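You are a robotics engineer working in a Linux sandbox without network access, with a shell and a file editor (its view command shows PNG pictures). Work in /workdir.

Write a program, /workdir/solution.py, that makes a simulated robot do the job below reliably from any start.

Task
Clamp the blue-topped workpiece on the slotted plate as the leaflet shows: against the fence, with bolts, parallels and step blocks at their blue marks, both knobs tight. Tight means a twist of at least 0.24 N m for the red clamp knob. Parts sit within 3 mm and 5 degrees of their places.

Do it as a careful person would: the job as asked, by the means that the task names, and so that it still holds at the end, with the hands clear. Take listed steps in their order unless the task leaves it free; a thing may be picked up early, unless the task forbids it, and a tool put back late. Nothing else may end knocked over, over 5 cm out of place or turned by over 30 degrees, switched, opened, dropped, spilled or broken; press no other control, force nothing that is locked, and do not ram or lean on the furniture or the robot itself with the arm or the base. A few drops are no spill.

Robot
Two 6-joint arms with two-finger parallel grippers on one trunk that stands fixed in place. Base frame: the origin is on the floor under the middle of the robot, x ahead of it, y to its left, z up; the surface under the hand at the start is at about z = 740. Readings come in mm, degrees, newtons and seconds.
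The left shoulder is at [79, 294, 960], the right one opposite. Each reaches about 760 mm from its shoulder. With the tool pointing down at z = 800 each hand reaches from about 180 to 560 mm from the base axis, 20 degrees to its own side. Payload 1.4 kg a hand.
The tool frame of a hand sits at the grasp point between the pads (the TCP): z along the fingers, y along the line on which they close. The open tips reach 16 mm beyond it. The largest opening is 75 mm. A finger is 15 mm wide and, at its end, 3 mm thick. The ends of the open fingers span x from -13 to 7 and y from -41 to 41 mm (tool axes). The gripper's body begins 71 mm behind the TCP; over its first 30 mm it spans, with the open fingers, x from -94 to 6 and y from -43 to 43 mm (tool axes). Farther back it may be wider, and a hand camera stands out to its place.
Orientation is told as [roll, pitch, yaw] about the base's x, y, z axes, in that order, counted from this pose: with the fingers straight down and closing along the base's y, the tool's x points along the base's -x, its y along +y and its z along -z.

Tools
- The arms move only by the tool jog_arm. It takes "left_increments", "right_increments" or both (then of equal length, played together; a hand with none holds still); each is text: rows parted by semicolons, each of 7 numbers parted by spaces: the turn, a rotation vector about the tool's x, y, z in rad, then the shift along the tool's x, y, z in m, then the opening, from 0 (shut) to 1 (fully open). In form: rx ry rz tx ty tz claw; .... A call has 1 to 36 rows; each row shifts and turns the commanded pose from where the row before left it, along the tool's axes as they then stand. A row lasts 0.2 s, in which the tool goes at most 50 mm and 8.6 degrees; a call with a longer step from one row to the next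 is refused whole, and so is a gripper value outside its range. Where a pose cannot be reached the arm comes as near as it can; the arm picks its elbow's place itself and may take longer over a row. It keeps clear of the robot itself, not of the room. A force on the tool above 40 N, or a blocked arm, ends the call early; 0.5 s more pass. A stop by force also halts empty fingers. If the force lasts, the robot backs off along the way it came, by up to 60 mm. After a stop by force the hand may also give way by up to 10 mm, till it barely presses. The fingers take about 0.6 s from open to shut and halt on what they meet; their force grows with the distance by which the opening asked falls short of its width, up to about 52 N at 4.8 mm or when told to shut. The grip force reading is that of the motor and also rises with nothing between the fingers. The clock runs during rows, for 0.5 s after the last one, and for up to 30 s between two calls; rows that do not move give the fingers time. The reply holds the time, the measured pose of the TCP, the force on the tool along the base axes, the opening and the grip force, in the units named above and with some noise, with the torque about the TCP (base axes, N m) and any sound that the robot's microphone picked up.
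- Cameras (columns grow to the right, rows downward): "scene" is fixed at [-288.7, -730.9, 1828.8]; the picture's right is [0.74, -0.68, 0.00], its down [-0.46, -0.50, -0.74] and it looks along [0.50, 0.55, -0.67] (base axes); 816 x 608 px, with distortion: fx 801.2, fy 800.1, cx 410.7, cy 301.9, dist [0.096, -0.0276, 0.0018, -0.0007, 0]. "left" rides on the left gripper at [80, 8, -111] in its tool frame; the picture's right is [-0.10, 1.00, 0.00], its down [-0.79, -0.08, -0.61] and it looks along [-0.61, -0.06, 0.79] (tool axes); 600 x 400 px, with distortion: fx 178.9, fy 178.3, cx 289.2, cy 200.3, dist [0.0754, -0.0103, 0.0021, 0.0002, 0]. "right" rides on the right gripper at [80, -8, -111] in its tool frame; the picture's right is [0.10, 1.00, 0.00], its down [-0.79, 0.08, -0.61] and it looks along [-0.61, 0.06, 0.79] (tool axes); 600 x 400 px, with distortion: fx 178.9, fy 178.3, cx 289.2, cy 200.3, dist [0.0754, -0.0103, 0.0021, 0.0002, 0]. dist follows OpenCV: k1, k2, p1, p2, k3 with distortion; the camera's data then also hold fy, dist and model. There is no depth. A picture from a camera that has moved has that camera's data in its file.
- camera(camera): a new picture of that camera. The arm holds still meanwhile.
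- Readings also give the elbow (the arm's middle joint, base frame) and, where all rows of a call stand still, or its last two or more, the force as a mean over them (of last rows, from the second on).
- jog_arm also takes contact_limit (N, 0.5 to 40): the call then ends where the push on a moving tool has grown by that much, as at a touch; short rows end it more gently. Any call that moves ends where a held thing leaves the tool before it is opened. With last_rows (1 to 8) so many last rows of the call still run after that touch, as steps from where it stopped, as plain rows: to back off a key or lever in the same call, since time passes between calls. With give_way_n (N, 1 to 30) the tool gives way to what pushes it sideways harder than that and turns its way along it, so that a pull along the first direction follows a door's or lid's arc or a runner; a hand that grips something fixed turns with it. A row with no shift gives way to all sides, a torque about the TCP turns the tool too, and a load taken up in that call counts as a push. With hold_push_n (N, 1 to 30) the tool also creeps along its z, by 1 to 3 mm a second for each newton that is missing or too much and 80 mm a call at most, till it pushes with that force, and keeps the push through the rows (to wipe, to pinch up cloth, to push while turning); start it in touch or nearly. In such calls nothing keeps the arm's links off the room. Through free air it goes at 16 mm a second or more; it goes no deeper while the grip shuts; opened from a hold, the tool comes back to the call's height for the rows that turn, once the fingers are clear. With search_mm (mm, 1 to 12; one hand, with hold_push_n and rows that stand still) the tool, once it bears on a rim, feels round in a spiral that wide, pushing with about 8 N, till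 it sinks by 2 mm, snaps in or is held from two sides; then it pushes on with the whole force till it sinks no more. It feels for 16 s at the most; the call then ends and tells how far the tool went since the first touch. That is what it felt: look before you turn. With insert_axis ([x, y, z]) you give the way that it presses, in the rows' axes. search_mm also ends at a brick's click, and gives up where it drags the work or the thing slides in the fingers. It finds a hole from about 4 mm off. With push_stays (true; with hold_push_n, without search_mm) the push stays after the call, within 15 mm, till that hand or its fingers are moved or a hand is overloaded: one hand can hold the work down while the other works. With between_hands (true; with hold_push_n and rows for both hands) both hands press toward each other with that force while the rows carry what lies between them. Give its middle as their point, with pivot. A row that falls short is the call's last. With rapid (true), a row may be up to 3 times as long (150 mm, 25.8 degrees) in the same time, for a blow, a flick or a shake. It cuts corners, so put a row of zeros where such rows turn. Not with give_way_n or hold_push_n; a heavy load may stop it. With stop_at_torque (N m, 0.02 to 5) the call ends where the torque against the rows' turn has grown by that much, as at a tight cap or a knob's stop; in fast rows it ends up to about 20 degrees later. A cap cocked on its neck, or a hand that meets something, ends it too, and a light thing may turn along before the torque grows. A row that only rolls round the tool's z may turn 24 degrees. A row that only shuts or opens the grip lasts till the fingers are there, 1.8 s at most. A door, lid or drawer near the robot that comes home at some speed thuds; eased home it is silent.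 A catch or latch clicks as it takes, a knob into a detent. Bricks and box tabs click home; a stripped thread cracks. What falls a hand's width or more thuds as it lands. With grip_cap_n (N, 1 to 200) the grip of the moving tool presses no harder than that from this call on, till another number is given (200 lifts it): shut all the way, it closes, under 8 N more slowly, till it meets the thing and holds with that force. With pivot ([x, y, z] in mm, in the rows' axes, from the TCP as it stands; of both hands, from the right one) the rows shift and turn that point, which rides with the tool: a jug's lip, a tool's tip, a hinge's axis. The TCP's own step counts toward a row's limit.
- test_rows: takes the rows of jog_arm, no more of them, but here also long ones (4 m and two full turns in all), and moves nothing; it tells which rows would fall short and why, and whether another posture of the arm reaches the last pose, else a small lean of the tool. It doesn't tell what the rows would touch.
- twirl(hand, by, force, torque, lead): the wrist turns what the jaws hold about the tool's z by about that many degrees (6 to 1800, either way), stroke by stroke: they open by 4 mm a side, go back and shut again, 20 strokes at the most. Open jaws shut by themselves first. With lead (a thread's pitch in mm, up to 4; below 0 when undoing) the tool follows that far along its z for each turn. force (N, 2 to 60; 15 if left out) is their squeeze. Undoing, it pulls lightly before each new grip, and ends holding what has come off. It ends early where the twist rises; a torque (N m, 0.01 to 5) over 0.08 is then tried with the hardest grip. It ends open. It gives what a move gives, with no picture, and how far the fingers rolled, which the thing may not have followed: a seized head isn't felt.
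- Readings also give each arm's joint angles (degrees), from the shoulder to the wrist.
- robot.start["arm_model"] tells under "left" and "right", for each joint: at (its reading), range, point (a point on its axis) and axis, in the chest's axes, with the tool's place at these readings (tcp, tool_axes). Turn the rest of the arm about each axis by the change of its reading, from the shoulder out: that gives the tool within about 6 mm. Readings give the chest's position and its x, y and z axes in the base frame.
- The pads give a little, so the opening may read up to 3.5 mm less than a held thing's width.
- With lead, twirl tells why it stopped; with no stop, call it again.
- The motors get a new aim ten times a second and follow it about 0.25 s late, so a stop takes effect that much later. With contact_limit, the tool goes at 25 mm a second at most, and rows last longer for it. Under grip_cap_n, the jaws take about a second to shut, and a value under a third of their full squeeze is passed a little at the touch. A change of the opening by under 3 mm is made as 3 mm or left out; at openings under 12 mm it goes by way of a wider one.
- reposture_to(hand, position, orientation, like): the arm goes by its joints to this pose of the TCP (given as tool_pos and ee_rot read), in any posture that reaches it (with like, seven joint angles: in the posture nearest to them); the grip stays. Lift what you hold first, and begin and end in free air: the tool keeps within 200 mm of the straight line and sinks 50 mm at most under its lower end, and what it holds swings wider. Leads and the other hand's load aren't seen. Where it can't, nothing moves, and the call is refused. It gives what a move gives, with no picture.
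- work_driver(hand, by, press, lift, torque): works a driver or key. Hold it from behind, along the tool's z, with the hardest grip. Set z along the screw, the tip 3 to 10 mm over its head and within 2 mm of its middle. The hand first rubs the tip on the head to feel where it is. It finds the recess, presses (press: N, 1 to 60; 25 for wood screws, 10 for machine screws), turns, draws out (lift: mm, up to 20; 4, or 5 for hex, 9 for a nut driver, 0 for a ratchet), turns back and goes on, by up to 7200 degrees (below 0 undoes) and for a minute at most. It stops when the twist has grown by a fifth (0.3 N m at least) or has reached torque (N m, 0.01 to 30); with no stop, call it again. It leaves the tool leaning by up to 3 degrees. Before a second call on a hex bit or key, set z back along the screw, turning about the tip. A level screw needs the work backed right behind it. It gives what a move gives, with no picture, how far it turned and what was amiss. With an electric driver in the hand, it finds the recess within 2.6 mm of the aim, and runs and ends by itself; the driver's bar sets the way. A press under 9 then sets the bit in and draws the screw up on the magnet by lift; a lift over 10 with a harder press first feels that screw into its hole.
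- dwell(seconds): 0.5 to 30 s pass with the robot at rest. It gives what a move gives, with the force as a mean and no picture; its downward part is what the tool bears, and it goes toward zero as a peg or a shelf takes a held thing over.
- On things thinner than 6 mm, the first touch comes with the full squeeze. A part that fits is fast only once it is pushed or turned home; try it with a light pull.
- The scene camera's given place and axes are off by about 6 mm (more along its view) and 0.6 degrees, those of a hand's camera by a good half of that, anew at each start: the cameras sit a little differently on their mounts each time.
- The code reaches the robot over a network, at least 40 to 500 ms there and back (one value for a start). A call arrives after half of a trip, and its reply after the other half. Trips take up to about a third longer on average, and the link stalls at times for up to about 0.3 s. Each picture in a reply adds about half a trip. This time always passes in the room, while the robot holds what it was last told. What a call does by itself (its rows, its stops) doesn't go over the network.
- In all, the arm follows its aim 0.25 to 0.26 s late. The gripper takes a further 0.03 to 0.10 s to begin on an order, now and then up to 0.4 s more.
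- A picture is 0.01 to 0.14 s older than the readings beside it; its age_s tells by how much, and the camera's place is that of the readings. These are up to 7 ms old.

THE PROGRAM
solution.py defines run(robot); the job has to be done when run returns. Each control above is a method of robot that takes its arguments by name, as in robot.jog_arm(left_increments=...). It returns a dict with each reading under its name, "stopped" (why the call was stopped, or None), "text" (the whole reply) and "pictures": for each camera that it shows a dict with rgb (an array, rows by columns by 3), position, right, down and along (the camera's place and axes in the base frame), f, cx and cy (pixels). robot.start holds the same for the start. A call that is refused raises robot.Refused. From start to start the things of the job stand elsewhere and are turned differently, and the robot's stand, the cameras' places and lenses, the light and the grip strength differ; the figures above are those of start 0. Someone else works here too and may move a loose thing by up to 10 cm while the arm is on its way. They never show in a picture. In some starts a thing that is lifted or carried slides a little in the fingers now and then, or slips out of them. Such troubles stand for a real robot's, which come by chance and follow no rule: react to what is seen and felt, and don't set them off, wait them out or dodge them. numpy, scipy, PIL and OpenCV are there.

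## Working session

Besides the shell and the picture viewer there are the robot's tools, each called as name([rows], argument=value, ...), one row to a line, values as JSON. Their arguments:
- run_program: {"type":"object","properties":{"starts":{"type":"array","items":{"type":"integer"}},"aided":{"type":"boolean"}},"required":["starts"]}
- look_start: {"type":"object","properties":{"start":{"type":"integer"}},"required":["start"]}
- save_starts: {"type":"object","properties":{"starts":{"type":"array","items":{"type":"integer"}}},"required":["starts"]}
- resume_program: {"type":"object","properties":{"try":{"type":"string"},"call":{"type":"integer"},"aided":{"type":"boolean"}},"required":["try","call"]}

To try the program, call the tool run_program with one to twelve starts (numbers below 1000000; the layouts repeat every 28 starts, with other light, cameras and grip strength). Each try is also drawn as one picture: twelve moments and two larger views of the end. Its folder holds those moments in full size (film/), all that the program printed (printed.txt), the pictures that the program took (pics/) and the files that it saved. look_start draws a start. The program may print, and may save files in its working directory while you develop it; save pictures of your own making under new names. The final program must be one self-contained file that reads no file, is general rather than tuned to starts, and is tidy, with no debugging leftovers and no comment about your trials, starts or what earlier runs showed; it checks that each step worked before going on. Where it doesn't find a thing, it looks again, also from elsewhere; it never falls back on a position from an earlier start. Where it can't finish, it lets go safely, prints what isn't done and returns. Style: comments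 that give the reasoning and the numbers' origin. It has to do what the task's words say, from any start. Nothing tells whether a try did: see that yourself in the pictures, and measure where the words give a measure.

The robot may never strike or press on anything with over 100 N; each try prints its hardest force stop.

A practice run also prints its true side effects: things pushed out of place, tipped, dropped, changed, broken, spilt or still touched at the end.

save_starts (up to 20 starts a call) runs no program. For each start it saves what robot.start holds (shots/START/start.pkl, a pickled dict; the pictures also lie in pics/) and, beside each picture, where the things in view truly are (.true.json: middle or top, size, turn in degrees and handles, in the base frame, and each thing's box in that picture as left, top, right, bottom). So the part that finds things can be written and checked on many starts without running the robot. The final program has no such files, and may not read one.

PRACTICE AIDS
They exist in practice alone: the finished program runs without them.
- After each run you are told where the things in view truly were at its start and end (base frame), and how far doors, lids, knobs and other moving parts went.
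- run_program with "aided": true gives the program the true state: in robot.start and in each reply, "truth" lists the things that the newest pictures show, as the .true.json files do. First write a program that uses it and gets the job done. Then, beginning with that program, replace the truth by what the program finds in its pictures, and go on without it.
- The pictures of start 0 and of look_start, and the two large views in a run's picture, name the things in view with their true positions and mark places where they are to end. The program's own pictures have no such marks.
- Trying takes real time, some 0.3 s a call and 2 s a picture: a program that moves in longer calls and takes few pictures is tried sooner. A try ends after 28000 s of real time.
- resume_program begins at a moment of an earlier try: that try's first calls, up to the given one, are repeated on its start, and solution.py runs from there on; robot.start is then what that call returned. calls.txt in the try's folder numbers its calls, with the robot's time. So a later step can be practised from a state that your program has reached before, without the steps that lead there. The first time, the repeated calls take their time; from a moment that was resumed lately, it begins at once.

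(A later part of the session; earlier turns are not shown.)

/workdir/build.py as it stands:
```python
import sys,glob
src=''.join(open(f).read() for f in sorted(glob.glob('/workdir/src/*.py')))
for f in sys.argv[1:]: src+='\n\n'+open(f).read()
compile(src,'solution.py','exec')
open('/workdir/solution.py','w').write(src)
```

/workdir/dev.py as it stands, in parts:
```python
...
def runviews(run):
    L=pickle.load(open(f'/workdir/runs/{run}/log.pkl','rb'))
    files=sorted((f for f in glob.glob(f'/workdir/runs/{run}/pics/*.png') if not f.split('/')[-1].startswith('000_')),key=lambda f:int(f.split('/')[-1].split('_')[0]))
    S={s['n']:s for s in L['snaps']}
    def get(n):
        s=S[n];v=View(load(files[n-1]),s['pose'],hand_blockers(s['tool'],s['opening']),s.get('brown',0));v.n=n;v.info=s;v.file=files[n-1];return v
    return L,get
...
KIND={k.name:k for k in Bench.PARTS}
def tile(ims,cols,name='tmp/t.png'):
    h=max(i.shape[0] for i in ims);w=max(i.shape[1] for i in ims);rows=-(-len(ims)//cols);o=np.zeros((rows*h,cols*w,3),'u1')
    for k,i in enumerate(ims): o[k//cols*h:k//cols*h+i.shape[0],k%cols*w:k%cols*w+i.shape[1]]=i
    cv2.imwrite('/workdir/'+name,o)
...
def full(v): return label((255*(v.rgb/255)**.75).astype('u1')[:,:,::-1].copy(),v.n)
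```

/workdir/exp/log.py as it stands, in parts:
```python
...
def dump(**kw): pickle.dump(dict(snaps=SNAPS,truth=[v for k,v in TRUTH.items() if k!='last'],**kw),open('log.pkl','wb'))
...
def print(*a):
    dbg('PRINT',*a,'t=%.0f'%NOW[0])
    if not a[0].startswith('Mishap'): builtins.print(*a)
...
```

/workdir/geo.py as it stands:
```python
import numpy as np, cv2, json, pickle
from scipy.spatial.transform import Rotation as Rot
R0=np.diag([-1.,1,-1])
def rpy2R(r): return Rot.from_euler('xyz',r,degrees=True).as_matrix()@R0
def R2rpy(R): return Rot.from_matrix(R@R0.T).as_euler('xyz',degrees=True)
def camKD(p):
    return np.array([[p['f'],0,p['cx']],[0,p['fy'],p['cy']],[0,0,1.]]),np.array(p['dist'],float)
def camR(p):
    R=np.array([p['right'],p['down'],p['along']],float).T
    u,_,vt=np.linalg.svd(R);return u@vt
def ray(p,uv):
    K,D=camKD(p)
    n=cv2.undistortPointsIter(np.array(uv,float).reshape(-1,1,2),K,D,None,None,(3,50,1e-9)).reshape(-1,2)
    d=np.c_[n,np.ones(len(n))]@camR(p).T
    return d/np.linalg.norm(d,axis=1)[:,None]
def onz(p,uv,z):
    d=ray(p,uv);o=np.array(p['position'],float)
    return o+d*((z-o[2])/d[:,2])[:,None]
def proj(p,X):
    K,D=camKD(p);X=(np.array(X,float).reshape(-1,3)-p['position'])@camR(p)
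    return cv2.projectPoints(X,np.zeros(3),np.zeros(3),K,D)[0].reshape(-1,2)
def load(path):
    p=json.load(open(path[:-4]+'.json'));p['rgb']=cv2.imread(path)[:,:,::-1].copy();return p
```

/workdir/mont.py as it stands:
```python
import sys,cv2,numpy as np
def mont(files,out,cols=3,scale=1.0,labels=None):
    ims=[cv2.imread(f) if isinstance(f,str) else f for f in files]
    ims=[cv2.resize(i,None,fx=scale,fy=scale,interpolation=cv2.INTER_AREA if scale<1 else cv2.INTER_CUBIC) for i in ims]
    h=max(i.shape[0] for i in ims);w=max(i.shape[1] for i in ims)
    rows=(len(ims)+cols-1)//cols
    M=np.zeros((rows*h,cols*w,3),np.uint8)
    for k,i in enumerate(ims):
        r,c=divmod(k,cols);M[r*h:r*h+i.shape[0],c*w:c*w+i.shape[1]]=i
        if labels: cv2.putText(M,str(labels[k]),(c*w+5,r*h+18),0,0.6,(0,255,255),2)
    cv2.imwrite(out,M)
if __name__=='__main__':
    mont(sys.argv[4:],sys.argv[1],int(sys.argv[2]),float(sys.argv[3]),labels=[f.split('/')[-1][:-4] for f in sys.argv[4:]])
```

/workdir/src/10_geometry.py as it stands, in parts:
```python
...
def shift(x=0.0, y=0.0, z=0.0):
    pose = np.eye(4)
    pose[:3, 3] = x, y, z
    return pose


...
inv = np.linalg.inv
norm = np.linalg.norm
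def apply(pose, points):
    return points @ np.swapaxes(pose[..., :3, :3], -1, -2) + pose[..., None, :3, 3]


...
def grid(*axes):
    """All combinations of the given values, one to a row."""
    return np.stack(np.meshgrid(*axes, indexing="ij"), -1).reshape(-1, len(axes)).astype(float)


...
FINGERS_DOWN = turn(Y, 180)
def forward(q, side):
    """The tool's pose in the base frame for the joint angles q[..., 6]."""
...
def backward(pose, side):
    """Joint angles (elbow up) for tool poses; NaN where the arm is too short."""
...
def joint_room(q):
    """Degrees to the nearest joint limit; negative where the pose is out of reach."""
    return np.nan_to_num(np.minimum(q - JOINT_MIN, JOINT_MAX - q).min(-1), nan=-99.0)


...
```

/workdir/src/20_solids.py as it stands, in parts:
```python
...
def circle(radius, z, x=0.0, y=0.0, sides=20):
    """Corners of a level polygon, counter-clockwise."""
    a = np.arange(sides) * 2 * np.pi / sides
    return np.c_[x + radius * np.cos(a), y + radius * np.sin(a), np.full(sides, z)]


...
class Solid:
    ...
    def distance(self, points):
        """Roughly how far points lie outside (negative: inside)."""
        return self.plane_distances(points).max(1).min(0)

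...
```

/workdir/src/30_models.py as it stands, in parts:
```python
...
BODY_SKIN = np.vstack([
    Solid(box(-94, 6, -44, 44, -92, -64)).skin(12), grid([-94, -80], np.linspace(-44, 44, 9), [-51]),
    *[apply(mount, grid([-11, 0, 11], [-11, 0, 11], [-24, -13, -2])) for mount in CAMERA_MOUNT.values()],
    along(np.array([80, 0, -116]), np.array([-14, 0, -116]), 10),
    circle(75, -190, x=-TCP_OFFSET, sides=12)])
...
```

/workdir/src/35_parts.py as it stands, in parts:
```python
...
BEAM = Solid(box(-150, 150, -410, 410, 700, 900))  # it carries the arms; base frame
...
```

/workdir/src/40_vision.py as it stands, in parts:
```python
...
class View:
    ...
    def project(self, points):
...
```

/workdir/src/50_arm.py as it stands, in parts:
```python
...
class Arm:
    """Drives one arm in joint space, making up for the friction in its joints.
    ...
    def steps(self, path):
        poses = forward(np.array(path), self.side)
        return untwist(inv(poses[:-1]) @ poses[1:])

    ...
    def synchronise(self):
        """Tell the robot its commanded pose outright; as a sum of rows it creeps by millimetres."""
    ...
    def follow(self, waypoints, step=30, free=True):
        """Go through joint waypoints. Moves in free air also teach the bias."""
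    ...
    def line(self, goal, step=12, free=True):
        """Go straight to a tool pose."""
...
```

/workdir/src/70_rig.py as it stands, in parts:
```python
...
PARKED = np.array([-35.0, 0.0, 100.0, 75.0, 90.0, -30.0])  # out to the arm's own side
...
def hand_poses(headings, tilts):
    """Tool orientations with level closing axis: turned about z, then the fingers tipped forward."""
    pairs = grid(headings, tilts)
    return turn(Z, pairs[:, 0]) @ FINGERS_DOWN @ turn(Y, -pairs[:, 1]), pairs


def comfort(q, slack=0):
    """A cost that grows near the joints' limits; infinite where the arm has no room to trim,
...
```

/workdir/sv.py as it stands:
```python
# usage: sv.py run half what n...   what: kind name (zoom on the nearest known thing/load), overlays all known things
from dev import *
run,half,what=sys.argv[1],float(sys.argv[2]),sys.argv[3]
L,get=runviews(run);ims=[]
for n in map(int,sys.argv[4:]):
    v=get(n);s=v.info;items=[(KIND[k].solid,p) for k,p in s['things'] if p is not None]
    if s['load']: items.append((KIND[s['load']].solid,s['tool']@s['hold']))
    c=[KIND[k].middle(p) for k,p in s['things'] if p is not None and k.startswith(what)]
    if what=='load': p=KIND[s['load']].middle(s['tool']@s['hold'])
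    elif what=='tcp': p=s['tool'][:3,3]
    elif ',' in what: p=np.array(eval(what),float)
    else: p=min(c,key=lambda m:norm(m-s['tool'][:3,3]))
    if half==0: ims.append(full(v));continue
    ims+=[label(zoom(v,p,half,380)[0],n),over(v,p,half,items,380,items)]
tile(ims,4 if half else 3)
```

```bash
cd /workdir && cat > exp/probe.py <<'EOF'
import pickle
def run(robot):
    rng=np.random.default_rng(0);out=[]
    for name in('left','right'):
        arm=Arm(robot,name)
        arm.follow([backward(shift(330,arm.side*130,965)@FINGERS_DOWN,arm.side)],34);arm.synchronise()
        poses,pairs=hand_poses(np.arange(-180,180,5),np.arange(-50,70,5))
        n=0
        while n<(900 if name=='left' else 300):
            T=poses[rng.integers(len(poses))].copy();T[:3,3]=rng.uniform([140,-200,745],[330,420,960])*[1,arm.side,1]
            q=backward(T,arm.side)
            if joint_room(q)<3 or q[2]<25: continue
            P=apply(T,BODY_SKIN)
            if P[:,0].min()>190 or BEAM.distance(P).min()<-25: continue
            n+=1
            st=arm.steps([arm.command,q])[0]
            row=' '.join('%.6f'%v for v in[*np.radians(st[3:]),*st[:3]/1000,1])
            try: t=robot.test_rows(**{name+'_increments':row})['text']
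            except robot.Refused as e: t='REFUSED '+str(e)
            out.append((arm.side,q,t))
        arm.follow([PARKED],34)
    pickle.dump(out,open('probe.pkl','wb'))
    for o in out[:6]: print(o[2][-300:])
EOF
python build.py exp/probe.py
```

```text
(no output)
```

run_program(starts=[26], aided=true)

```text
start 26: the program ran to its end; ended at 106 s after 1206 calls; force stops 0; side effects: none; picture: runs/034_start26/film.png
truly, at the start (base frame, mm): stop fence middle [537.0, -327.0, 759.0], turned 133.0 degrees; blue-topped workpiece middle [246.0, 261.0, 750.0], turned -112.0 degrees; slot bolt middle [454.0, -224.0, 787.0], turned -91.0 degrees; short parallel middle [218.0, 145.0, 748.0], turned -130.0 degrees; tall step block middle [477.0, 116.0, 762.0], turned -109.0 degrees; strap clamp middle [395.0, 243.0, 745.0], turned -90.0 degrees; thick washer middle [304.0, -221.0, 759.0], turned -91.0 degrees; slot bolt middle [452.0, -292.0, 787.0], turned -91.0 degrees; short parallel middle [315.0, 228.0, 748.0], turned -1.0 degrees; tall step block middle [500.0, 292.0, 762.0], turned -25.0 degrees; strap clamp middle [465.0, 193.0, 745.0], turned -86.0 degrees; thick washer middle [302.0, -289.0, 759.0], turned -91.0 degrees; red clamp knob middle [219.0, -153.0, 750.0], turned -18.0 degrees; red clamp knob middle [197.0, -381.0, 750.0], turned -36.0 degrees; clamping kit board middle [343.0, -255.0, 752.0], turned -91.0 degrees; bearing cap middle [280.0, -405.0, 746.0], turned 0.0 degrees
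truly, at the end (base frame, mm): stop fence middle [537.0, -327.0, 759.0], turned 133.0 degrees; blue-topped workpiece middle [246.0, 261.0, 750.0], turned -112.0 degrees; slot bolt middle [454.0, -224.0, 787.0], turned -91.0 degrees; short parallel middle [218.0, 145.0, 748.0], turned -130.0 degrees; tall step block middle [477.0, 116.0, 762.0], turned -109.0 degrees; strap clamp middle [395.0, 243.0, 745.0], turned -90.0 degrees; thick washer middle [304.0, -221.0, 759.0], turned -91.0 degrees; slot bolt middle [452.0, -292.0, 787.0], turned -91.0 degrees; short parallel middle [315.0, 228.0, 748.0], turned -1.0 degrees; tall step block middle [500.0, 292.0, 762.0], turned -25.0 degrees; strap clamp middle [465.0, 193.0, 745.0], turned -86.0 degrees; thick washer middle [302.0, -289.0, 759.0], turned -91.0 degrees; red clamp knob middle [219.0, -153.0, 750.0], turned -18.0 degrees; red clamp knob middle [197.0, -381.0, 750.0], turned -36.0 degrees; short gib strip middle [223.0, -536.0, 751.0], turned 0.0 degrees; long gib strip middle [273.0, -548.0, 751.0], turned 0.0 degrees
every row is in reach
left hand would fall short: row 1 (row 1: the arm would meet the robot's body; short by 50.0 mm and 18.0 degrees; no clear posture reaches the last pose from here)
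left hand would fall short: row 1 (row 1: the arm would meet the robot's body; short by 42.0 mm and 12.0 degrees; no clear posture reaches the last pose from here; it does with the tool turned by [12.0, 27.0, -5.0] degrees about the base axes)
left hand would fall short: row 1 (row 1: the arm would meet the robot's body; short by 11.0 mm and 4.0 degrees; no clear posture reaches the last pose from here; it does with the tool turned by [-5.0, 14.0, 3.0] degrees about the base axes)
every row is in reach
every row is in reach
```

```bash
cd /workdir && python build.py && cat > tmp/k.py <<'EOF'
from dev import *
import re,collections
O=pickle.load(open('runs/034_start26/probe.pkl','rb'))
print(collections.Counter((s,re.sub(r'[-\d.]+','#',t.split(';')[0])+('|noclear' if 'no clear' in t else '')) for s,q,t in O))
ok=np.array(['every row' in t for s,q,t in O]);Q=np.array([q for s,q,t in O]);T=forward(Q,1)
noclear=np.array(['no clear' in t for s,q,t in O])
# free space: all points of the hand in ok poses
P=apply(T[ok],BODY_SKIN).reshape(-1,3)
img=np.full((500,1500,3),255,np.uint8)
def px(a,b,o): return (int(o+a),int(b))
for k,(lo,hi) in enumerate([(-60,60),(60,150),(150,420)]):
    for p in P[(P[:,1]>lo)&(P[:,1]<hi)]: 
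        if -50<p[0]<400: img[int(np.clip(1200-p[2],0,499)),int(p[0]+50+500*k)]=(0,120,0)
    for x in range(0,400,50): cv2.line(img,(x+50+500*k,0),(x+50+500*k,499),(200,200,200));cv2.putText(img,str(x),(x+50+500*k,490),0,.4,(0,0,0))
for z in range(750,1200,50): cv2.line(img,(0,1200-z),(1499,1200-z),(200,200,200));cv2.putText(img,str(z),(0,1200-z),0,.4,(0,0,0))
img2=np.full((500,1500,3),255,np.uint8)
for k,(lo,hi) in enumerate([(780,905),(915,980),(980,1200)]):
    for p in P[(P[:,2]>lo)&(P[:,2]<hi)]: 
        if -50<p[0]<400: img2[int(np.clip(350-p[1],0,499)),int(p[0]+50+500*k)]=(0,120,0)
    for x in range(0,400,50): cv2.line(img2,(x+50+500*k,0),(x+50+500*k,499),(200,200,200))
for y in range(-100,350,50): cv2.line(img2,(0,350-y),(1499,350-y),(200,200,200));cv2.putText(img2,str(y),(0,350-y),0,.4,(0,0,0))
cv2.imwrite('tmp/t.png',np.vstack([img,img2]))
EOF
python - < tmp/k.py
```

```text
Counter({(1, 'every row is in reach'): 545, (1, "left hand would fall short: row # (row #: the arm would meet the robot's body|noclear"): 285, (-1, 'every row is in reach'): 205, (-1, "right hand would fall short: row # (row #: the arm would meet the robot's body|noclear"): 85, (1, 'left hand would fall short: row # (row #: the arm would meet the other arm|noclear'): 37, (1, 'left hand would fall short: row # (row #: the arm would meet the other arm'): 12, (1, 'left hand would fall short: row # (row #: joint # at its end (# is at the shoulder)'): 10, (1, "left hand would fall short: row # (row #: the arm would meet the robot's body"): 7, (1, 'left hand would fall short: row # (row #: joint # at its end (# is at the shoulder)|noclear'): 4, (-1, 'right hand would fall short: row # (row #: joint # at its end (# is at the shoulder)'): 4, (-1, "right hand would fall short: row # (row #: the arm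 would meet the robot's body"): 3, (-1, 'right hand would fall short: row # (row #: joint # at its end (# is at the shoulder)|noclear'): 2, (-1, 'right hand would fall short: row # (row #: the arm would meet the other arm|noclear'): 1})
```

View /workdir/tmp/t.png

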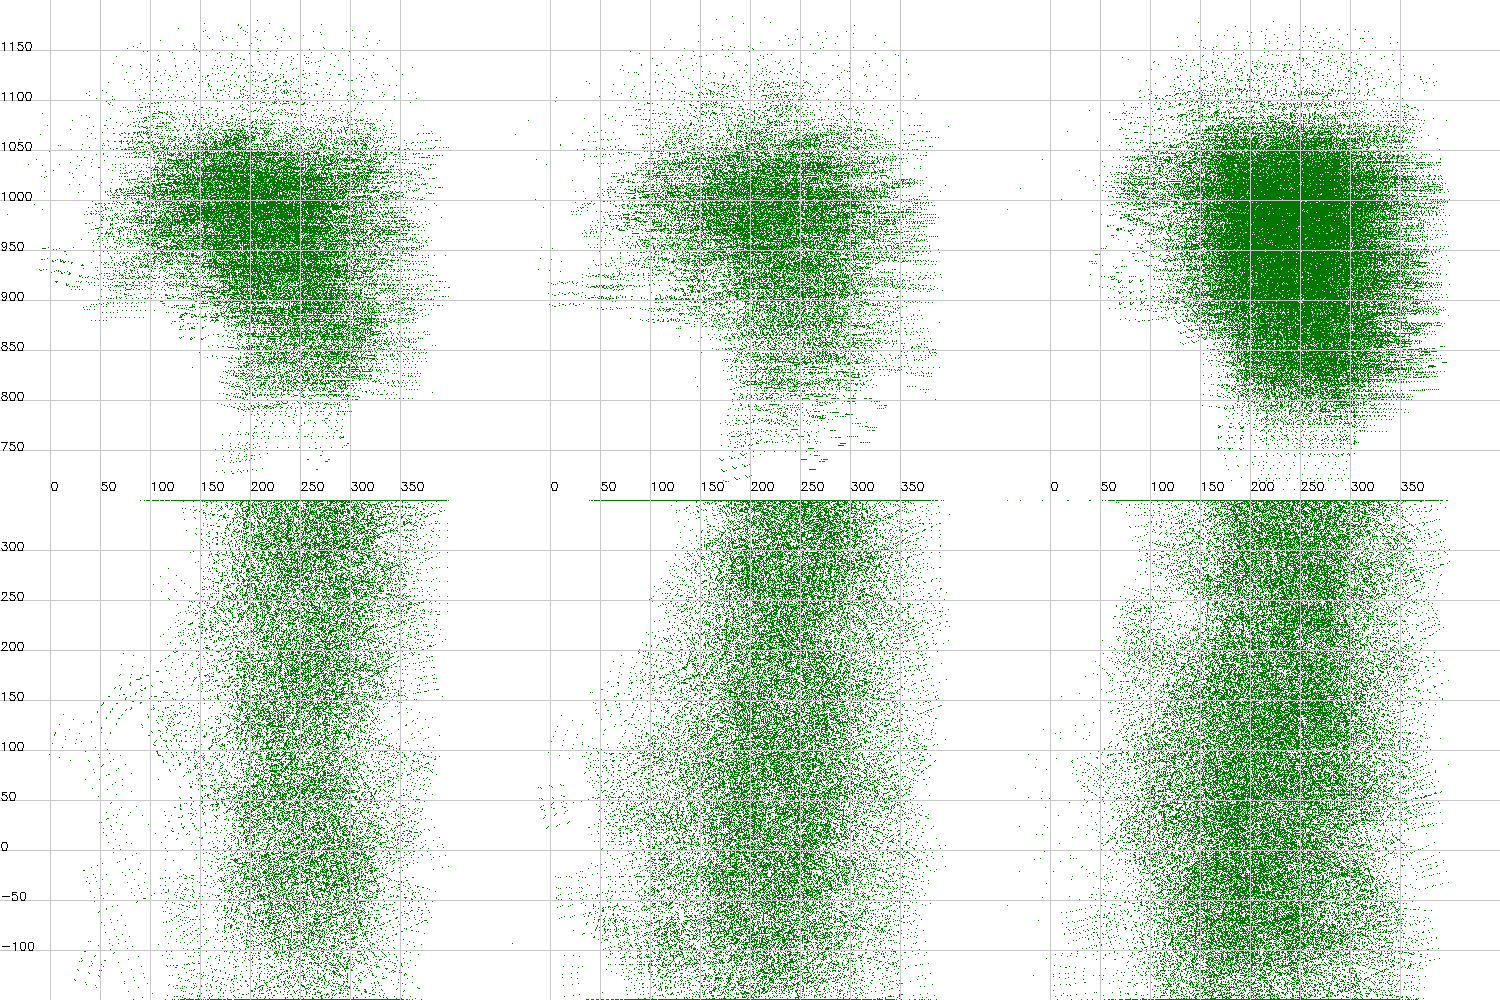

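```bash
cd /workdir && cat > tmp/k.py <<'EOF'
from dev import *
import re,collections
from scipy.optimize import minimize
O=pickle.load(open('runs/034_start26/probe.pkl','rb'))
O=[o for o in O if 'every row' in o[2] or ("body" in o[2] and 'no clear' in o[2])]
ok=np.array(['every row' in t for s,q,t in O]);Q=np.array([q for s,q,t in O]);T=forward(Q,1)
com=np.isfinite(comfort(Q))
print(len(ok),ok.sum(),'comfort ok',com.sum(),'bad among comfortable',(~ok&com).sum())
def dbox(P,xb=150,zb=870):
    d=np.stack([P[...,0]-xb,P[...,2]-zb],-1);return norm(d.clip(0),axis=-1)+np.minimum(d.max(-1),0)
cands={'tip':[[0,40,16],[0,-40,16]],'tipmid':[[0,0,16]],'tcp':[[0,0,0]],'fmid':[[-20,0,-30]],'f2':[[-20,45,-30],[-20,-45,-30]],'bodyc':[[-44,0,-80]],'bodyb':[[-94,44,-60],[-94,-44,-60]],'bodyf':[[6,44,-70],[6,-44,-70]],'wr':[[-44,0,-166]],'wr2':[[-44,0,-125]],'cam':[[90,8,-120]]}
for k,p in cands.items():
    P=apply(T,np.array(p,float));d=dbox(P).min(1)
    print(k,'min free %.0f'%np.sort(d[ok])[0],np.sort(d[ok])[:6].round(),' bad below it',(d[~ok]<d[ok].min()).sum())
    lo=P[ok].reshape(-1,3);a=lo[lo[:,2]<840];b=lo[lo[:,0]<140]
    print('      xmin low',a[:,0].min(initial=999).round(),' zmin over',b[:,2].min(initial=9999).round())
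EOF
python - < tmp/k.py
```

```text
1120 750 comfort ok 994 bad among comfortable 297
tip min free -6 [-6. -4. -2. -1. -1. -1.]  bad below it 96
      xmin low 149.0  zmin over 864.0
tipmid min free -4 [-4. -1.  2.  5.  9.  9.]  bad below it 23
      xmin low 152.0  zmin over 866.0
tcp min free 7 [ 7. 11. 14. 19. 20. 22.]  bad below it 52
      xmin low 164.0  zmin over 9999.0
fmid min free 25 [25. 31. 34. 35. 39. 42.]  bad below it 51
      xmin low 200.0  zmin over 905.0
f2 min free 21 [21. 21. 21. 23. 25. 25.]  bad below it 154
      xmin low 185.0  zmin over 901.0
bodyc min free 53 [53. 55. 59. 60. 62. 62.]  bad below it 63
      xmin low 219.0  zmin over 932.0
bodyb min free -1 [-1.  5.  8.  8.  9. 10.]  bad below it 36
      xmin low 172.0  zmin over 869.0
bodyf min free 19 [19. 26. 28. 29. 29. 31.]  bad below it 81
      xmin low 178.0  zmin over 926.0
wr min free 34 [34. 50. 52. 55. 57. 66.]  bad below it 3
      xmin low 202.0  zmin over 976.0
wr2 min free 51 [51. 60. 61. 72. 75. 77.]  bad below it 26
      xmin low 210.0  zmin over 958.0
cam min free -2 [-2.  1.  3.  7. 11. 12.]  bad below it 7
      xmin low 180.0  zmin over 882.0
```

```bash
cd /workdir && cat > tmp/k.py <<'EOF'
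from dev import *
O=pickle.load(open('runs/034_start26/probe.pkl','rb'))
O=[o for o in O if 'every row' in o[2] or ("body" in o[2] and 'no clear' in o[2])]
ok=np.array(['every row' in t for s,q,t in O]);Q=np.array([q for s,q,t in O]);T=forward(Q,1)
com=np.isfinite(comfort(Q))
def dbox(P,xb,zb):
    d=np.stack([P[...,0]-xb,P[...,2]-zb],-1);return norm(d.clip(0),axis=-1)+np.minimum(d.max(-1),0)
pts=grid(np.arange(-100,101,10),[0,20,40,60],np.arange(-200,21,10))
pts=pts[(abs(pts[:,0]+30)<75)|(abs(pts[:,2]+110)<35)]
P=np.stack([apply(T,pts),apply(T,pts*[1,-1,1])],0)
obs={('beam',xb,zb):dbox(P,xb,zb).min(0) for xb in(110,130,150) for zb in(820,840,860,880)}
for x0 in(-100,-50,0): obs['mast',x0]=norm(P[...,:2]-[x0,0],axis=-1).min(0)
for top in (900,960,1000): obs['foot',top]=norm(P-np.stack([P[...,0]*0+60,P[...,0]*0+300,P[...,2].clip(800,top)],-1),axis=-1).min(0)
left=~ok&com
print(left.sum())
for it in range(8):
    best=max(((((d[left]<d[ok].min(0)).sum(0)),k,d) for k,d in obs.items()),key=lambda o:o[0].max())
    i=best[0].argmax();r=best[2][ok,i].min();print(best[1],pts[i],'r %.0f'%r,'covers',best[0][i],'next free',np.sort(best[2][ok,i])[:5].round());left&=~(best[2][:,i]<r)
print(left.sum())
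F=np.array([[ 63.99,33.89,113.8,36.1,101.88,-59.7],[43.66,-0.52,141.1,26.21,78.33,-12.22],[49.32,-7.33,143.77,32.1,93.79,34.2],[60.72,15.49,120.28,31.99,83.18,-27.99],[70.94,22.72,106.02,46.6,106.58,87.61],[25.96,-3.66,145.55,37.4,49.33,-92.6],[60.91,18.77,114.99,37.31,82.2,18.59],[60.62,20.39,114.81,40.21,86.29,27.52],[64.22,23.18,120.21,40.72,102.41,-54.59]])
print(dbox(apply(forward(F,1),np.array([[-20,45,-30.],[-20,-45,-30]])),150,870).min(1))
print(dbox(apply(forward(F,1),np.array([[-80,45,-60.],[-80,-45,-60]])),150,870).min(1))
EOF
python - < tmp/k.py
```

```text
297
('beam', 110, 840) [-10.  40. -40.] r 74 covers 172 next free [74. 74. 76. 76. 77.]
('foot', 900) [-60.   0. -30.] r 135 covers 28 next free [135. 138. 140. 142. 145.]
('beam', 150, 820) [-80.  20. -40.] r 46 covers 24 next free [46. 46. 46. 48. 51.]
('beam', 130, 820) [  90.    0. -120.] r 46 covers 22 next free [46. 47. 48. 49. 50.]
('beam', 150, 860) [-10.  40.   0.] r 17 covers 16 next free [17. 18. 18. 18. 19.]
('beam', 110, 840) [ 30.  60. -20.] r 31 covers 5 next free [31. 32. 33. 34. 36.]
('beam', 110, 820) [-40.  40. -40.] r 79 covers 4 next free [79. 80. 81. 82. 82.]
('beam', 150, 860) [  0.  60. -50.] r 16 covers 3 next free [16. 16. 17. 17. 19.]
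23
[58.16 33.26 39.79 21.22 34.45 23.86 22.67 26.36 40.61]
[ 20.84  79.21 103.01  49.19  97.53  65.31  80.33  83.5    7.47]
```

```bash
cd /workdir && cat > tmp/k.py <<'EOF'
from dev import *
O=pickle.load(open('runs/034_start26/probe.pkl','rb'))
O=[o for o in O if 'every row' in o[2] or ("body" in o[2] and 'no clear' in o[2])]
ok=np.array(['every row' in t for s,q,t in O]);Q=np.array([q for s,q,t in O]);T=forward(Q,1)
com=np.isfinite(comfort(Q))
def dbox(P,xb,zb): return norm((P[...,::2]-[xb,zb]).clip(0),axis=-1)
pts=grid(np.arange(-100,101,10),[0,20,30,40,50],np.arange(-200,21,10))
pts=pts[(abs(pts[:,0]+30)<75)|(abs(pts[:,2]+110)<35)]
P=np.stack([apply(T,pts),apply(T,pts*[1,-1,1])],0)
foot=norm(P-np.stack([P[...,0]*0+60,P[...,0]*0+300,P[...,2].clip(800,900)],-1),axis=-1).min(0)
for xb in (110,120,130,140):
  for zb in (830,840,850):
    d=np.c_[dbox(P,xb,zb).min(0),foot];r=d[ok].min(0);left=~ok&com;ch=[]
    for it in range(6):
        i=(d[left]<r).sum(0).argmax();ch.append(i);left&=~(d[:,i]<r[i])
    c=(d[:,ch]-r[ch]).min(1)
    print(xb,zb,left.sum(),[(int((c[~ok&com]>m).sum()),int((c[ok]<m).sum())) for m in(4,8,12)],[('F' if i>=len(pts) else '')+str(pts[i%len(pts)].astype(int))+'%.0f'%r[i] for i in ch])
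EOF
python - < tmp/k.py
```

```text
110 830 44 [(30, 26), (19, 41), (13, 65)] ['[-20  40 -40]81', 'F[-60   0 -30]135', '[ 100   20 -140]36', '[-10  50 -10]57', '[-100   40  -90]54', '[ 20  50 -20]44']
110 840 50 [(34, 24), (21, 42), (16, 66)] ['[-10  40 -40]74', 'F[-60   0 -30]135', '[  60    0 -140]68', '[-90  50 -90]51', '[-20  50 -40]70', '[  0  50 -40]63']
110 850 65 [(45, 23), (23, 38), (19, 63)] ['[-10  50 -40]62', 'F[-60   0 -30]135', '[  40    0 -130]80', '[ -90   50 -100]47', '[40  0 20]13', '[-60  50 -50]48']
120 830 41 [(29, 29), (16, 44), (12, 71)] ['[-20  30 -40]78', 'F[-60   0 -30]135', '[  90    0 -140]45', '[-10  50  10]38', '[-100   40  -80]47', '[ 10  50 -50]50']
120 840 41 [(24, 19), (14, 39), (11, 66)] ['[-10  40 -30]62', 'F[-60   0 -30]135', '[-60  40 -60]59', '[  70    0 -140]55', '[ 0 50  0]37', '[-100   50  -80]37']
120 850 50 [(33, 17), (20, 33), (17, 59)] ['[-10  40 -40]62', 'F[-60   0 -30]135', '[-100   50  -90]34', '[  60    0 -140]56', '[ 10  50 -30]43', '[-40  50 -60]56']
130 830 48 [(30, 24), (20, 43), (15, 71)] ['[-20  30 -40]69', 'F[-60   0 -30]135', '[  80    0 -130]45', '[-100   40  -70]41', '[-10  50  10]29', 'F[ -20   40 -110]125']
130 840 36 [(21, 26), (12, 51), (10, 73)] ['[-10  40 -30]53', 'F[-60   0 -30]135', '[-100   50  -70]31', '[  70    0 -130]49', '[-10  50  10]28', '[-30  40 -40]59']
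130 850 36 [(23, 23), (13, 42), (8, 74)] ['[-10  40 -20]45', 'F[-60   0 -30]135', '[-20  40 -50]60', '[  60    0 -140]48', '[-100   50  -80]27', '[  0  40 -20]42']
140 830 55 [(40, 22), (29, 45), (19, 65)] ['[-20  30 -30]55', 'F[-50   0 -50]138', '[ 100    0 -130]26', '[-100   40  -50]28', 'F[ 10  50 -70]101', '[-50  40 -40]47']
140 840 44 [(26, 18), (20, 38), (10, 57)] ['[-20  30 -40]56', 'F[-60   0 -30]135', '[  80    0 -130]34', '[-90  40 -60]31', '[-10  40 -10]34', '[-20  30  10]25']
140 850 36 [(21, 23), (13, 48), (6, 70)] ['[-10  40 -10]34', 'F[-60   0 -30]135', '[-20  40 -50]50', '[  90    0 -140]20', '[-100   40  -80]27', '[ 10  50 -30]23']
```

```bash
cd /workdir && cat > tmp/k.py <<'EOF'
from dev import *
O=pickle.load(open('runs/034_start26/probe.pkl','rb'))
O=[o for o in O if 'every row' in o[2] or ("body" in o[2] and 'no clear' in o[2])]
ok=np.array(['every row' in t for s,q,t in O]);Q=np.array([q for s,q,t in O]);T=forward(Q,1)
com=np.isfinite(comfort(Q))
def dbox(P,xb,zb): return norm((P[...,::2]-[xb,zb]).clip(0),axis=-1)
def dfoot(P,top=900): return norm(P-np.stack([P[...,0]*0+60,P[...,0]*0+300,P[...,2].clip(800,top)],-1),axis=-1)
F=np.array([[ 63.99,33.89,113.8,36.1,101.88,-59.7],[43.66,-0.52,141.1,26.21,78.33,-12.22],[49.32,-7.33,143.77,32.1,93.79,34.2],[60.72,15.49,120.28,31.99,83.18,-27.99],[70.94,22.72,106.02,46.6,106.58,87.61],[25.96,-3.66,145.55,37.4,49.33,-92.6],[60.91,18.77,114.99,37.31,82.2,18.59],[60.62,20.39,114.81,40.21,86.29,27.52],[64.22,23.18,120.21,40.72,102.41,-54.59]])
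S=np.array([(-10,40,-10,34),(-10,-40,-10,34),(-20,40,-50,52),(-20,-40,-50,52),(-90,40,-80,34),(-90,-40,-80,34),(85,0,-130,30),(0,40,10,15),(0,-40,10,15)],float)
def clear(T,S,xb=140,zb=850,rf=95):
    P=apply(T,S[:,:3]);return np.minimum((dbox(P,xb,zb)-S[:,3]).min(1),(dfoot(P)-S[:,3]).min(1)-rf)
for rf in(50,60,70,80):
  c=clear(T,S,rf=rf);print(rf,[(m,int((c[~ok&com]>m).sum()),int((c[ok]<m).sum())) for m in(0,4,8,12,16,20)])
c=clear(T,S,rf=70)
print(clear(forward(F,1),S,rf=70).round())
for i in np.nonzero(~ok&com&(c>10))[0]: print(c[i].round(),Q[i].round(),T[i,:3,3].round(),O[i][2][75:120])
EOF
python - < tmp/k.py
```

```text
50 [(0, 44, 11), (4, 19, 34), (8, 11, 54), (12, 3, 81), (16, 1, 117), (20, 0, 162)]
60 [(0, 36, 14), (4, 14, 37), (8, 5, 61), (12, 0, 92), (16, 0, 128), (20, 0, 174)]
70 [(0, 32, 28), (4, 11, 54), (8, 5, 76), (12, 0, 112), (16, 0, 150), (20, 0, 197)]
80 [(0, 30, 47), (4, 8, 77), (8, 5, 105), (12, 0, 141), (16, 0, 175), (20, 0, 218)]
[-8.  9. 11.  2.  8.  2. -8. -4. -9.]
11.0 [ 62.  43.  93.  52. 114. 108.] [273. -32. 777.] dy; short by 15.0 mm and 3.0 degrees; no clea
11.0 [ 57.  17. 112.  51.  85.  82.] [183.   3. 868.] dy; short by 7.0 mm and 1.0 degrees; no clear
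11.0 [57. 42. 87. 57. 66. 75.] [186. -88. 841.] ody; short by 6.0 mm and 1.0 degrees; no clea
11.0 [ 49.  23. 113.  58.  75.  48.] [170.  58. 857.] ody; short by 6.0 mm and 1.0 degrees; no clea
```

```bash
cd /workdir && python sv.py 033_start26 55 " -132,155,-22" 67 68 82 84 85 81
```

```text
(no output)
```

View /workdir/tmp/t.png

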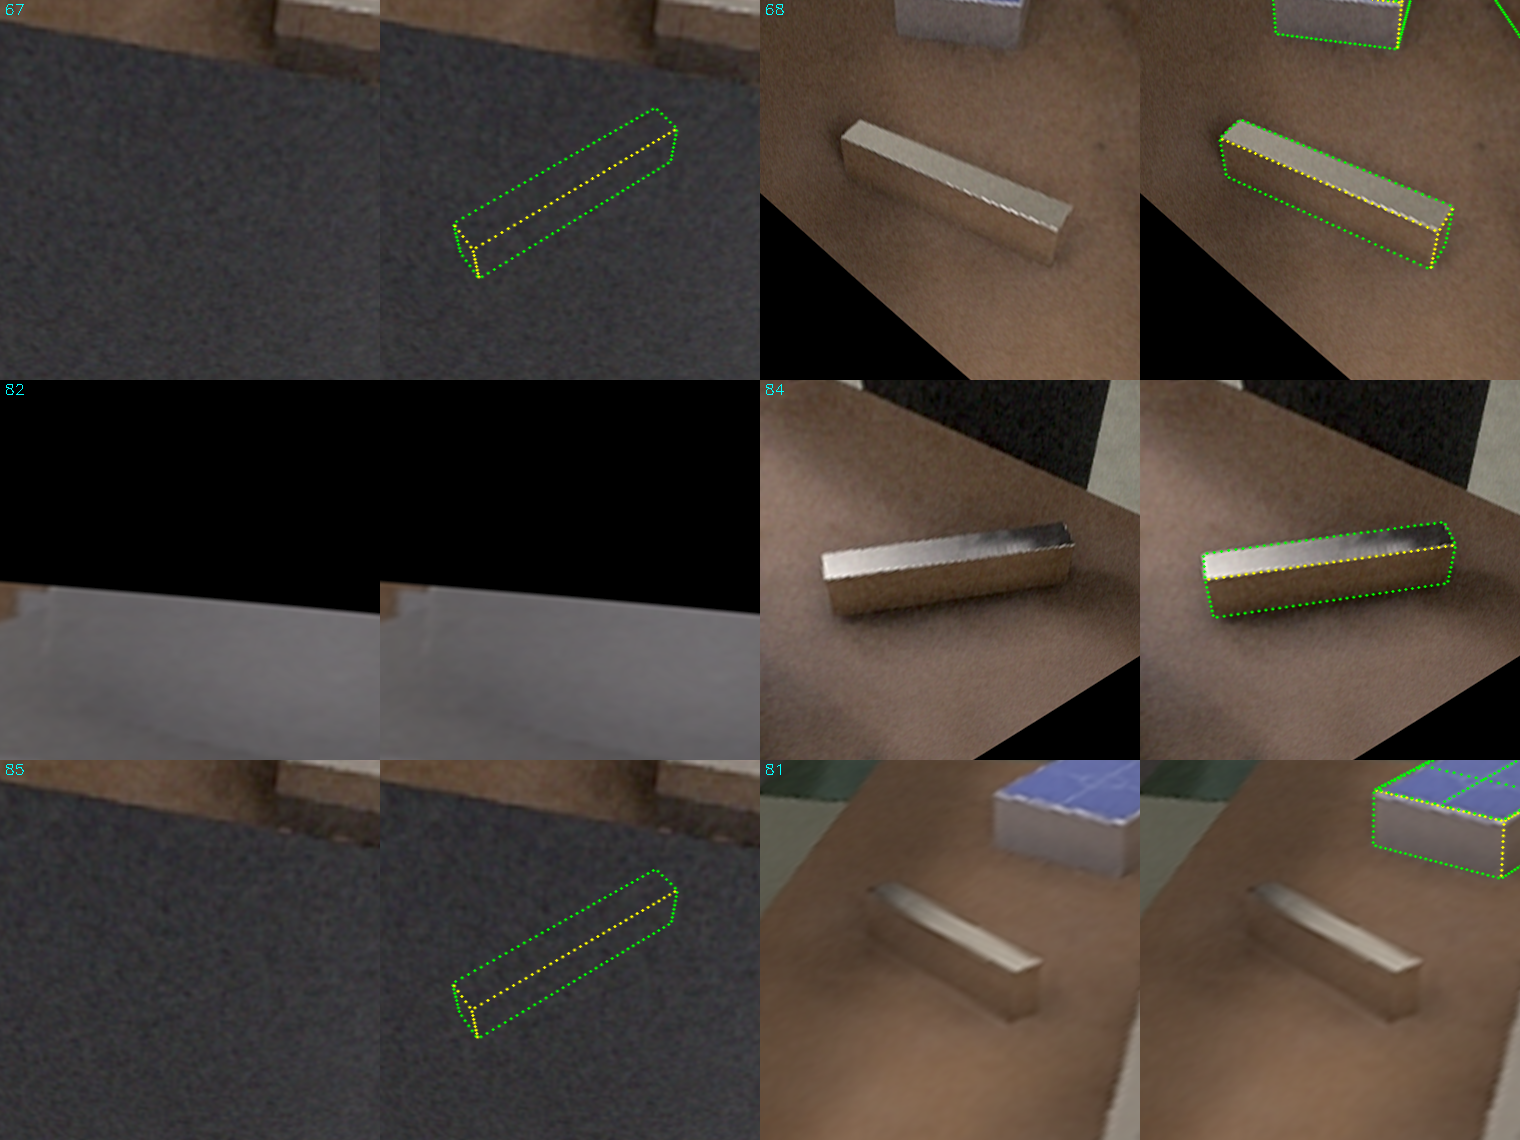

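```bash
cd /workdir && cat src/20_solids.py | sed -n 30,126p; sed -n 1,75p src/40_vision.py
```

```text
    """

    def __init__(self, spacing=3.0):
        self.spacing = spacing
        self.rows = np.zeros((0, 10))

    def add(self, corners, tint=(0, 0, 0), stroke=False, closed=False):
        corners = np.array(corners, float)
        corners = np.pad(corners, ((0, 0), (0, 3 - corners.shape[1])))
        ends = np.roll(corners, -1, 0) if closed else corners[1:]
        for a, b in zip(corners, ends):
            rows = [[*point, *unit(b - a), *tint, stroke] for point in along(a, b, self.spacing)]
            self.rows = np.vstack([self.rows, rows])
        return self

    def edges(self, eye):
        return self.rows, np.ones(len(self.rows), bool)


class Solid:
    """A union of convex pieces, each given by its corners."""

    def __init__(self, *pieces, marks=None):
        self.pieces = pieces
        self.corners = np.vstack(pieces)
        self.middle = (self.corners.min(0) + self.corners.max(0)) / 2
        self.radius = norm(self.corners - self.middle, axis=1).max()
        self.marks = (marks or Marks()).rows
        hulls = [ConvexHull(piece) for piece in pieces]
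        faces = [np.unique(hull.equations.round(5), axis=0) for hull in hulls]
        most = max(len(f) for f in faces)
        self.planes = np.array([np.resize(f, (most, 4)) for f in faces])
        self.creases = self.exposed_creases(hulls)

    def exposed_creases(self, hulls):
        """Rows of point, direction and both face normals, for creases on the union's outside."""
        rows = []
        for hull in hulls:
            for i, neighbours in enumerate(hull.neighbors):
                for j in neighbours[neighbours > i]:
                    n1, n2 = hull.equations[[i, j], :3]
                    if n1 @ n2 < 0.999:
                        a, b = hull.points[np.intersect1d(*hull.simplices[[i, j]])]
                        rows += [[*p, *unit(b - a), *n1, *n2] for p in along(a, b, 2.0)]
        rows = np.array(rows)
        points, n1, n2 = rows[:, :3], rows[:, 6:9], rows[:, 9:]
        exposed = [self.distance(points + 0.3 * unit(a - b) + 0.1 * a) > 0.02
                   for a, b in ((n1, n2), (n2, n1))]
        return rows[exposed[0] & exposed[1]]

    def lowest(self, pose):
        return apply(pose, self.corners)[:, Z].min()

    def plane_distances(self, points):
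        """Indexed by piece, plane and point."""
        planes = self.planes.astype(np.float32)
        return planes[..., :3] @ points.T.astype(np.float32) + planes[..., 3:]

    def distance(self, points):
        """Roughly how far points lie outside (negative: inside)."""
        return self.plane_distances(points).max(1).min(0)

    def hides(self, points, eye):
        """Which points have this solid between themselves and the eye."""
        near, far = self.plane_distances(points), self.plane_distances(eye[None])
        with np.errstate(divide="ignore", invalid="ignore"):
            cross = near / (near - far)
        enter = np.where(near > 0, np.where(far < near, cross, 2), 0).max(1)
        leave = np.where((near <= 0) & (far > 0), cross, 1).min(1)
        return (enter < leave).any(0)

    def edges(self, eye):
        """The edge points that face the eye (rows as in Marks), and which of them are sure to
        show: the outline and the marks."""
        points, n1, n2 = self.creases[:, :3], self.creases[:, 6:9], self.creases[:, 9:]
        front1, front2 = (((eye - points) * n).sum(1) > 0 for n in (n1, n2))
        outline = front1 != front2
        keep = outline | (front1 & ((n1 * n2).sum(1) < 0.75))
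        rows = np.vstack([np.pad(self.creases[keep, :6], ((0, 0), (0, 4))), self.marks])
        outline = np.r_[outline[keep], np.ones(len(self.marks), bool)]
        lifted = np.vstack([points[keep] + 0.15 * unit(n1 + n2)[keep],
                            self.marks[:, :3] + 0.3 * unit(eye - self.marks[:, :3])])
        seen = ~self.hides(lifted, eye)
        return rows[seen], outline[seen]

    def skin(self, spacing):
        """Points on all faces, about `spacing` apart."""
        points = []
        for piece in self.pieces:
            for a, b, c in piece[ConvexHull(piece).simplices]:
                count = int(max(norm(b - a), norm(c - a), norm(c - b)) / spacing) + 2
                w = grid(*[np.linspace(0, 1, count)] * 2)
                w = w[w.sum(1) < 1.001]
                points.append(a + w @ [b - a, c - a])
        points = np.vstack(points)
        points = points[np.argsort(-norm(points - self.middle, axis=1))]
        return points[np.unique((points / spacing).round(), axis=0, return_index=True)[1]]


# ---------------------------------------------------------------- pictures and edge fitting

class View:
    """A picture with its camera's pose and the solids (with poses) that may block its sight."""

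    def __init__(self, picture, pose, blockers=(), brown=0):
        self.rgb = picture["rgb"].astype(np.float32)
        self.brown = brown  # the table's log_colour for this camera
        self.focal = np.array([picture["f"], picture["fy"]])
        self.centre = np.array([picture["cx"], picture["cy"]])
        self.distortion = np.array(picture["dist"], float)
        self.pose = pose
        self.blockers = list(blockers)

    @property
    def eye(self):
        return self.pose[:3, 3]

    def project(self, points):
        local = (points - self.eye) @ self.pose[:3, :3]
        x, y = np.moveaxis(local[..., :2] / np.maximum(local[..., 2:], 1e-3), -1, 0)
        k1, k2, p1, p2, _ = self.distortion
        # The lens polynomial folds back far outside the picture, so it is cut off there.
        r2 = np.minimum(x * x + y * y, 5)
        gain = 1 + k1 * r2 + k2 * r2 * r2
        bent = [x * gain + 2 * p1 * x * y + p2 * (r2 + 2 * x * x),
                y * gain + 2 * p2 * x * y + p1 * (r2 + 2 * y * y)]
        pixels = np.stack(bent, -1) * self.focal + self.centre
        return np.where((r2 < 5)[..., None], pixels, -999.0)

    def colours(self, pixels):
        """Colours at a two-dimensional array of pixel positions."""
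        return cv2.remap(self.rgb, pixels.astype(np.float32), None, cv2.INTER_LINEAR,
                         borderMode=cv2.BORDER_REPLICATE)

    def painted(self, points, paint):
        colour = log_colour(self.colours(self.project(points))) - self.brown
        return paint(*np.moveaxis(colour, -1, 0)).astype(np.float32)

    def frames(self, pixels):
        return ((pixels > 4) & (pixels < np.array(self.rgb.shape[1::-1]) - 5)).all(-1)

    def sees(self, points, others=()):
        """Which points lie inside the picture with nothing in front of them."""
        seen = self.frames(self.project(points))
        rays = unit(points - self.eye)
        for solid, pose in self.blockers + list(others):
            middle = apply(pose, solid.middle[None])[0] - self.eye
            close = seen & (middle @ middle - (rays @ middle) ** 2 < solid.radius ** 2)
            if close.any():
                back = inv(pose)
                seen[close] = ~solid.hides(apply(back, points[close]), apply(back, self.eye[None])[0])
        return seen


class Profiles:
    """Edge strength across each visible edge point of a shape, within `reach` pixels."""

    STEP = 0.5

    def __init__(self, views, shape, pose, reach, others):
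        self.offsets = np.arange(-reach, reach + 0.01, self.STEP)
        parts = [(np.zeros((0, len(self.offsets))), np.zeros((0, 6)), np.zeros(0, bool))]
        parts += filter(None, (self.sample(view, shape, pose, others) for view in views))
        self.strength, self.slope, self.outline = (np.concatenate(p) for p in zip(*parts))

    def sample(self, view, shape, pose, others):
        rows, outline = shape.edges(apply(inv(pose), view.eye[None])[0])
        points = apply(pose, rows[:, :3])
        seen = view.sees(points, others)
        rows, outline, points = rows[seen], outline[seen], points[seen]
        if not len(rows):
            return None
```

```bash
cd /workdir && cat > tmp/k.py <<'EOF'
from dev import *
L,get=runviews('033_start26');ims=[]
for n in (67,85,69,70,72,86):
    v=get(n);im=full(v);print(n,(inv(v.info['base'])@v.pose)[:3,3].round(),im.shape)
    for (x,z),c in (((140,850),(255,0,0)),((130,840),(0,255,0)),((120,850),(0,0,255))):
        P=apply(v.info['base'],np.c_[np.full(200,x),np.linspace(-400,400,200),np.full(200,z)])
        k=apply(inv(v.pose),P)[:,2]>20
        for p in v.project(P[k])*im.shape[1]/600:
            if 0<p[0]<im.shape[1] and 0<p[1]<im.shape[0]: cv2.circle(im,(int(p[0]),int(p[1])),1,c,-1)
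    ims.append(im)
tile(ims,3)
EOF
python - < tmp/k.py
```

```text
67 [ 87. 117. 923.] (400, 600, 3)
85 [ 86. 116. 925.] (400, 600, 3)
69 [ 96.  84. 923.] (400, 600, 3)
70 [233.  24. 921.] (400, 600, 3)
72 [134. 171. 925.] (400, 600, 3)
86 [ 81. 115. 923.] (400, 600, 3)
```

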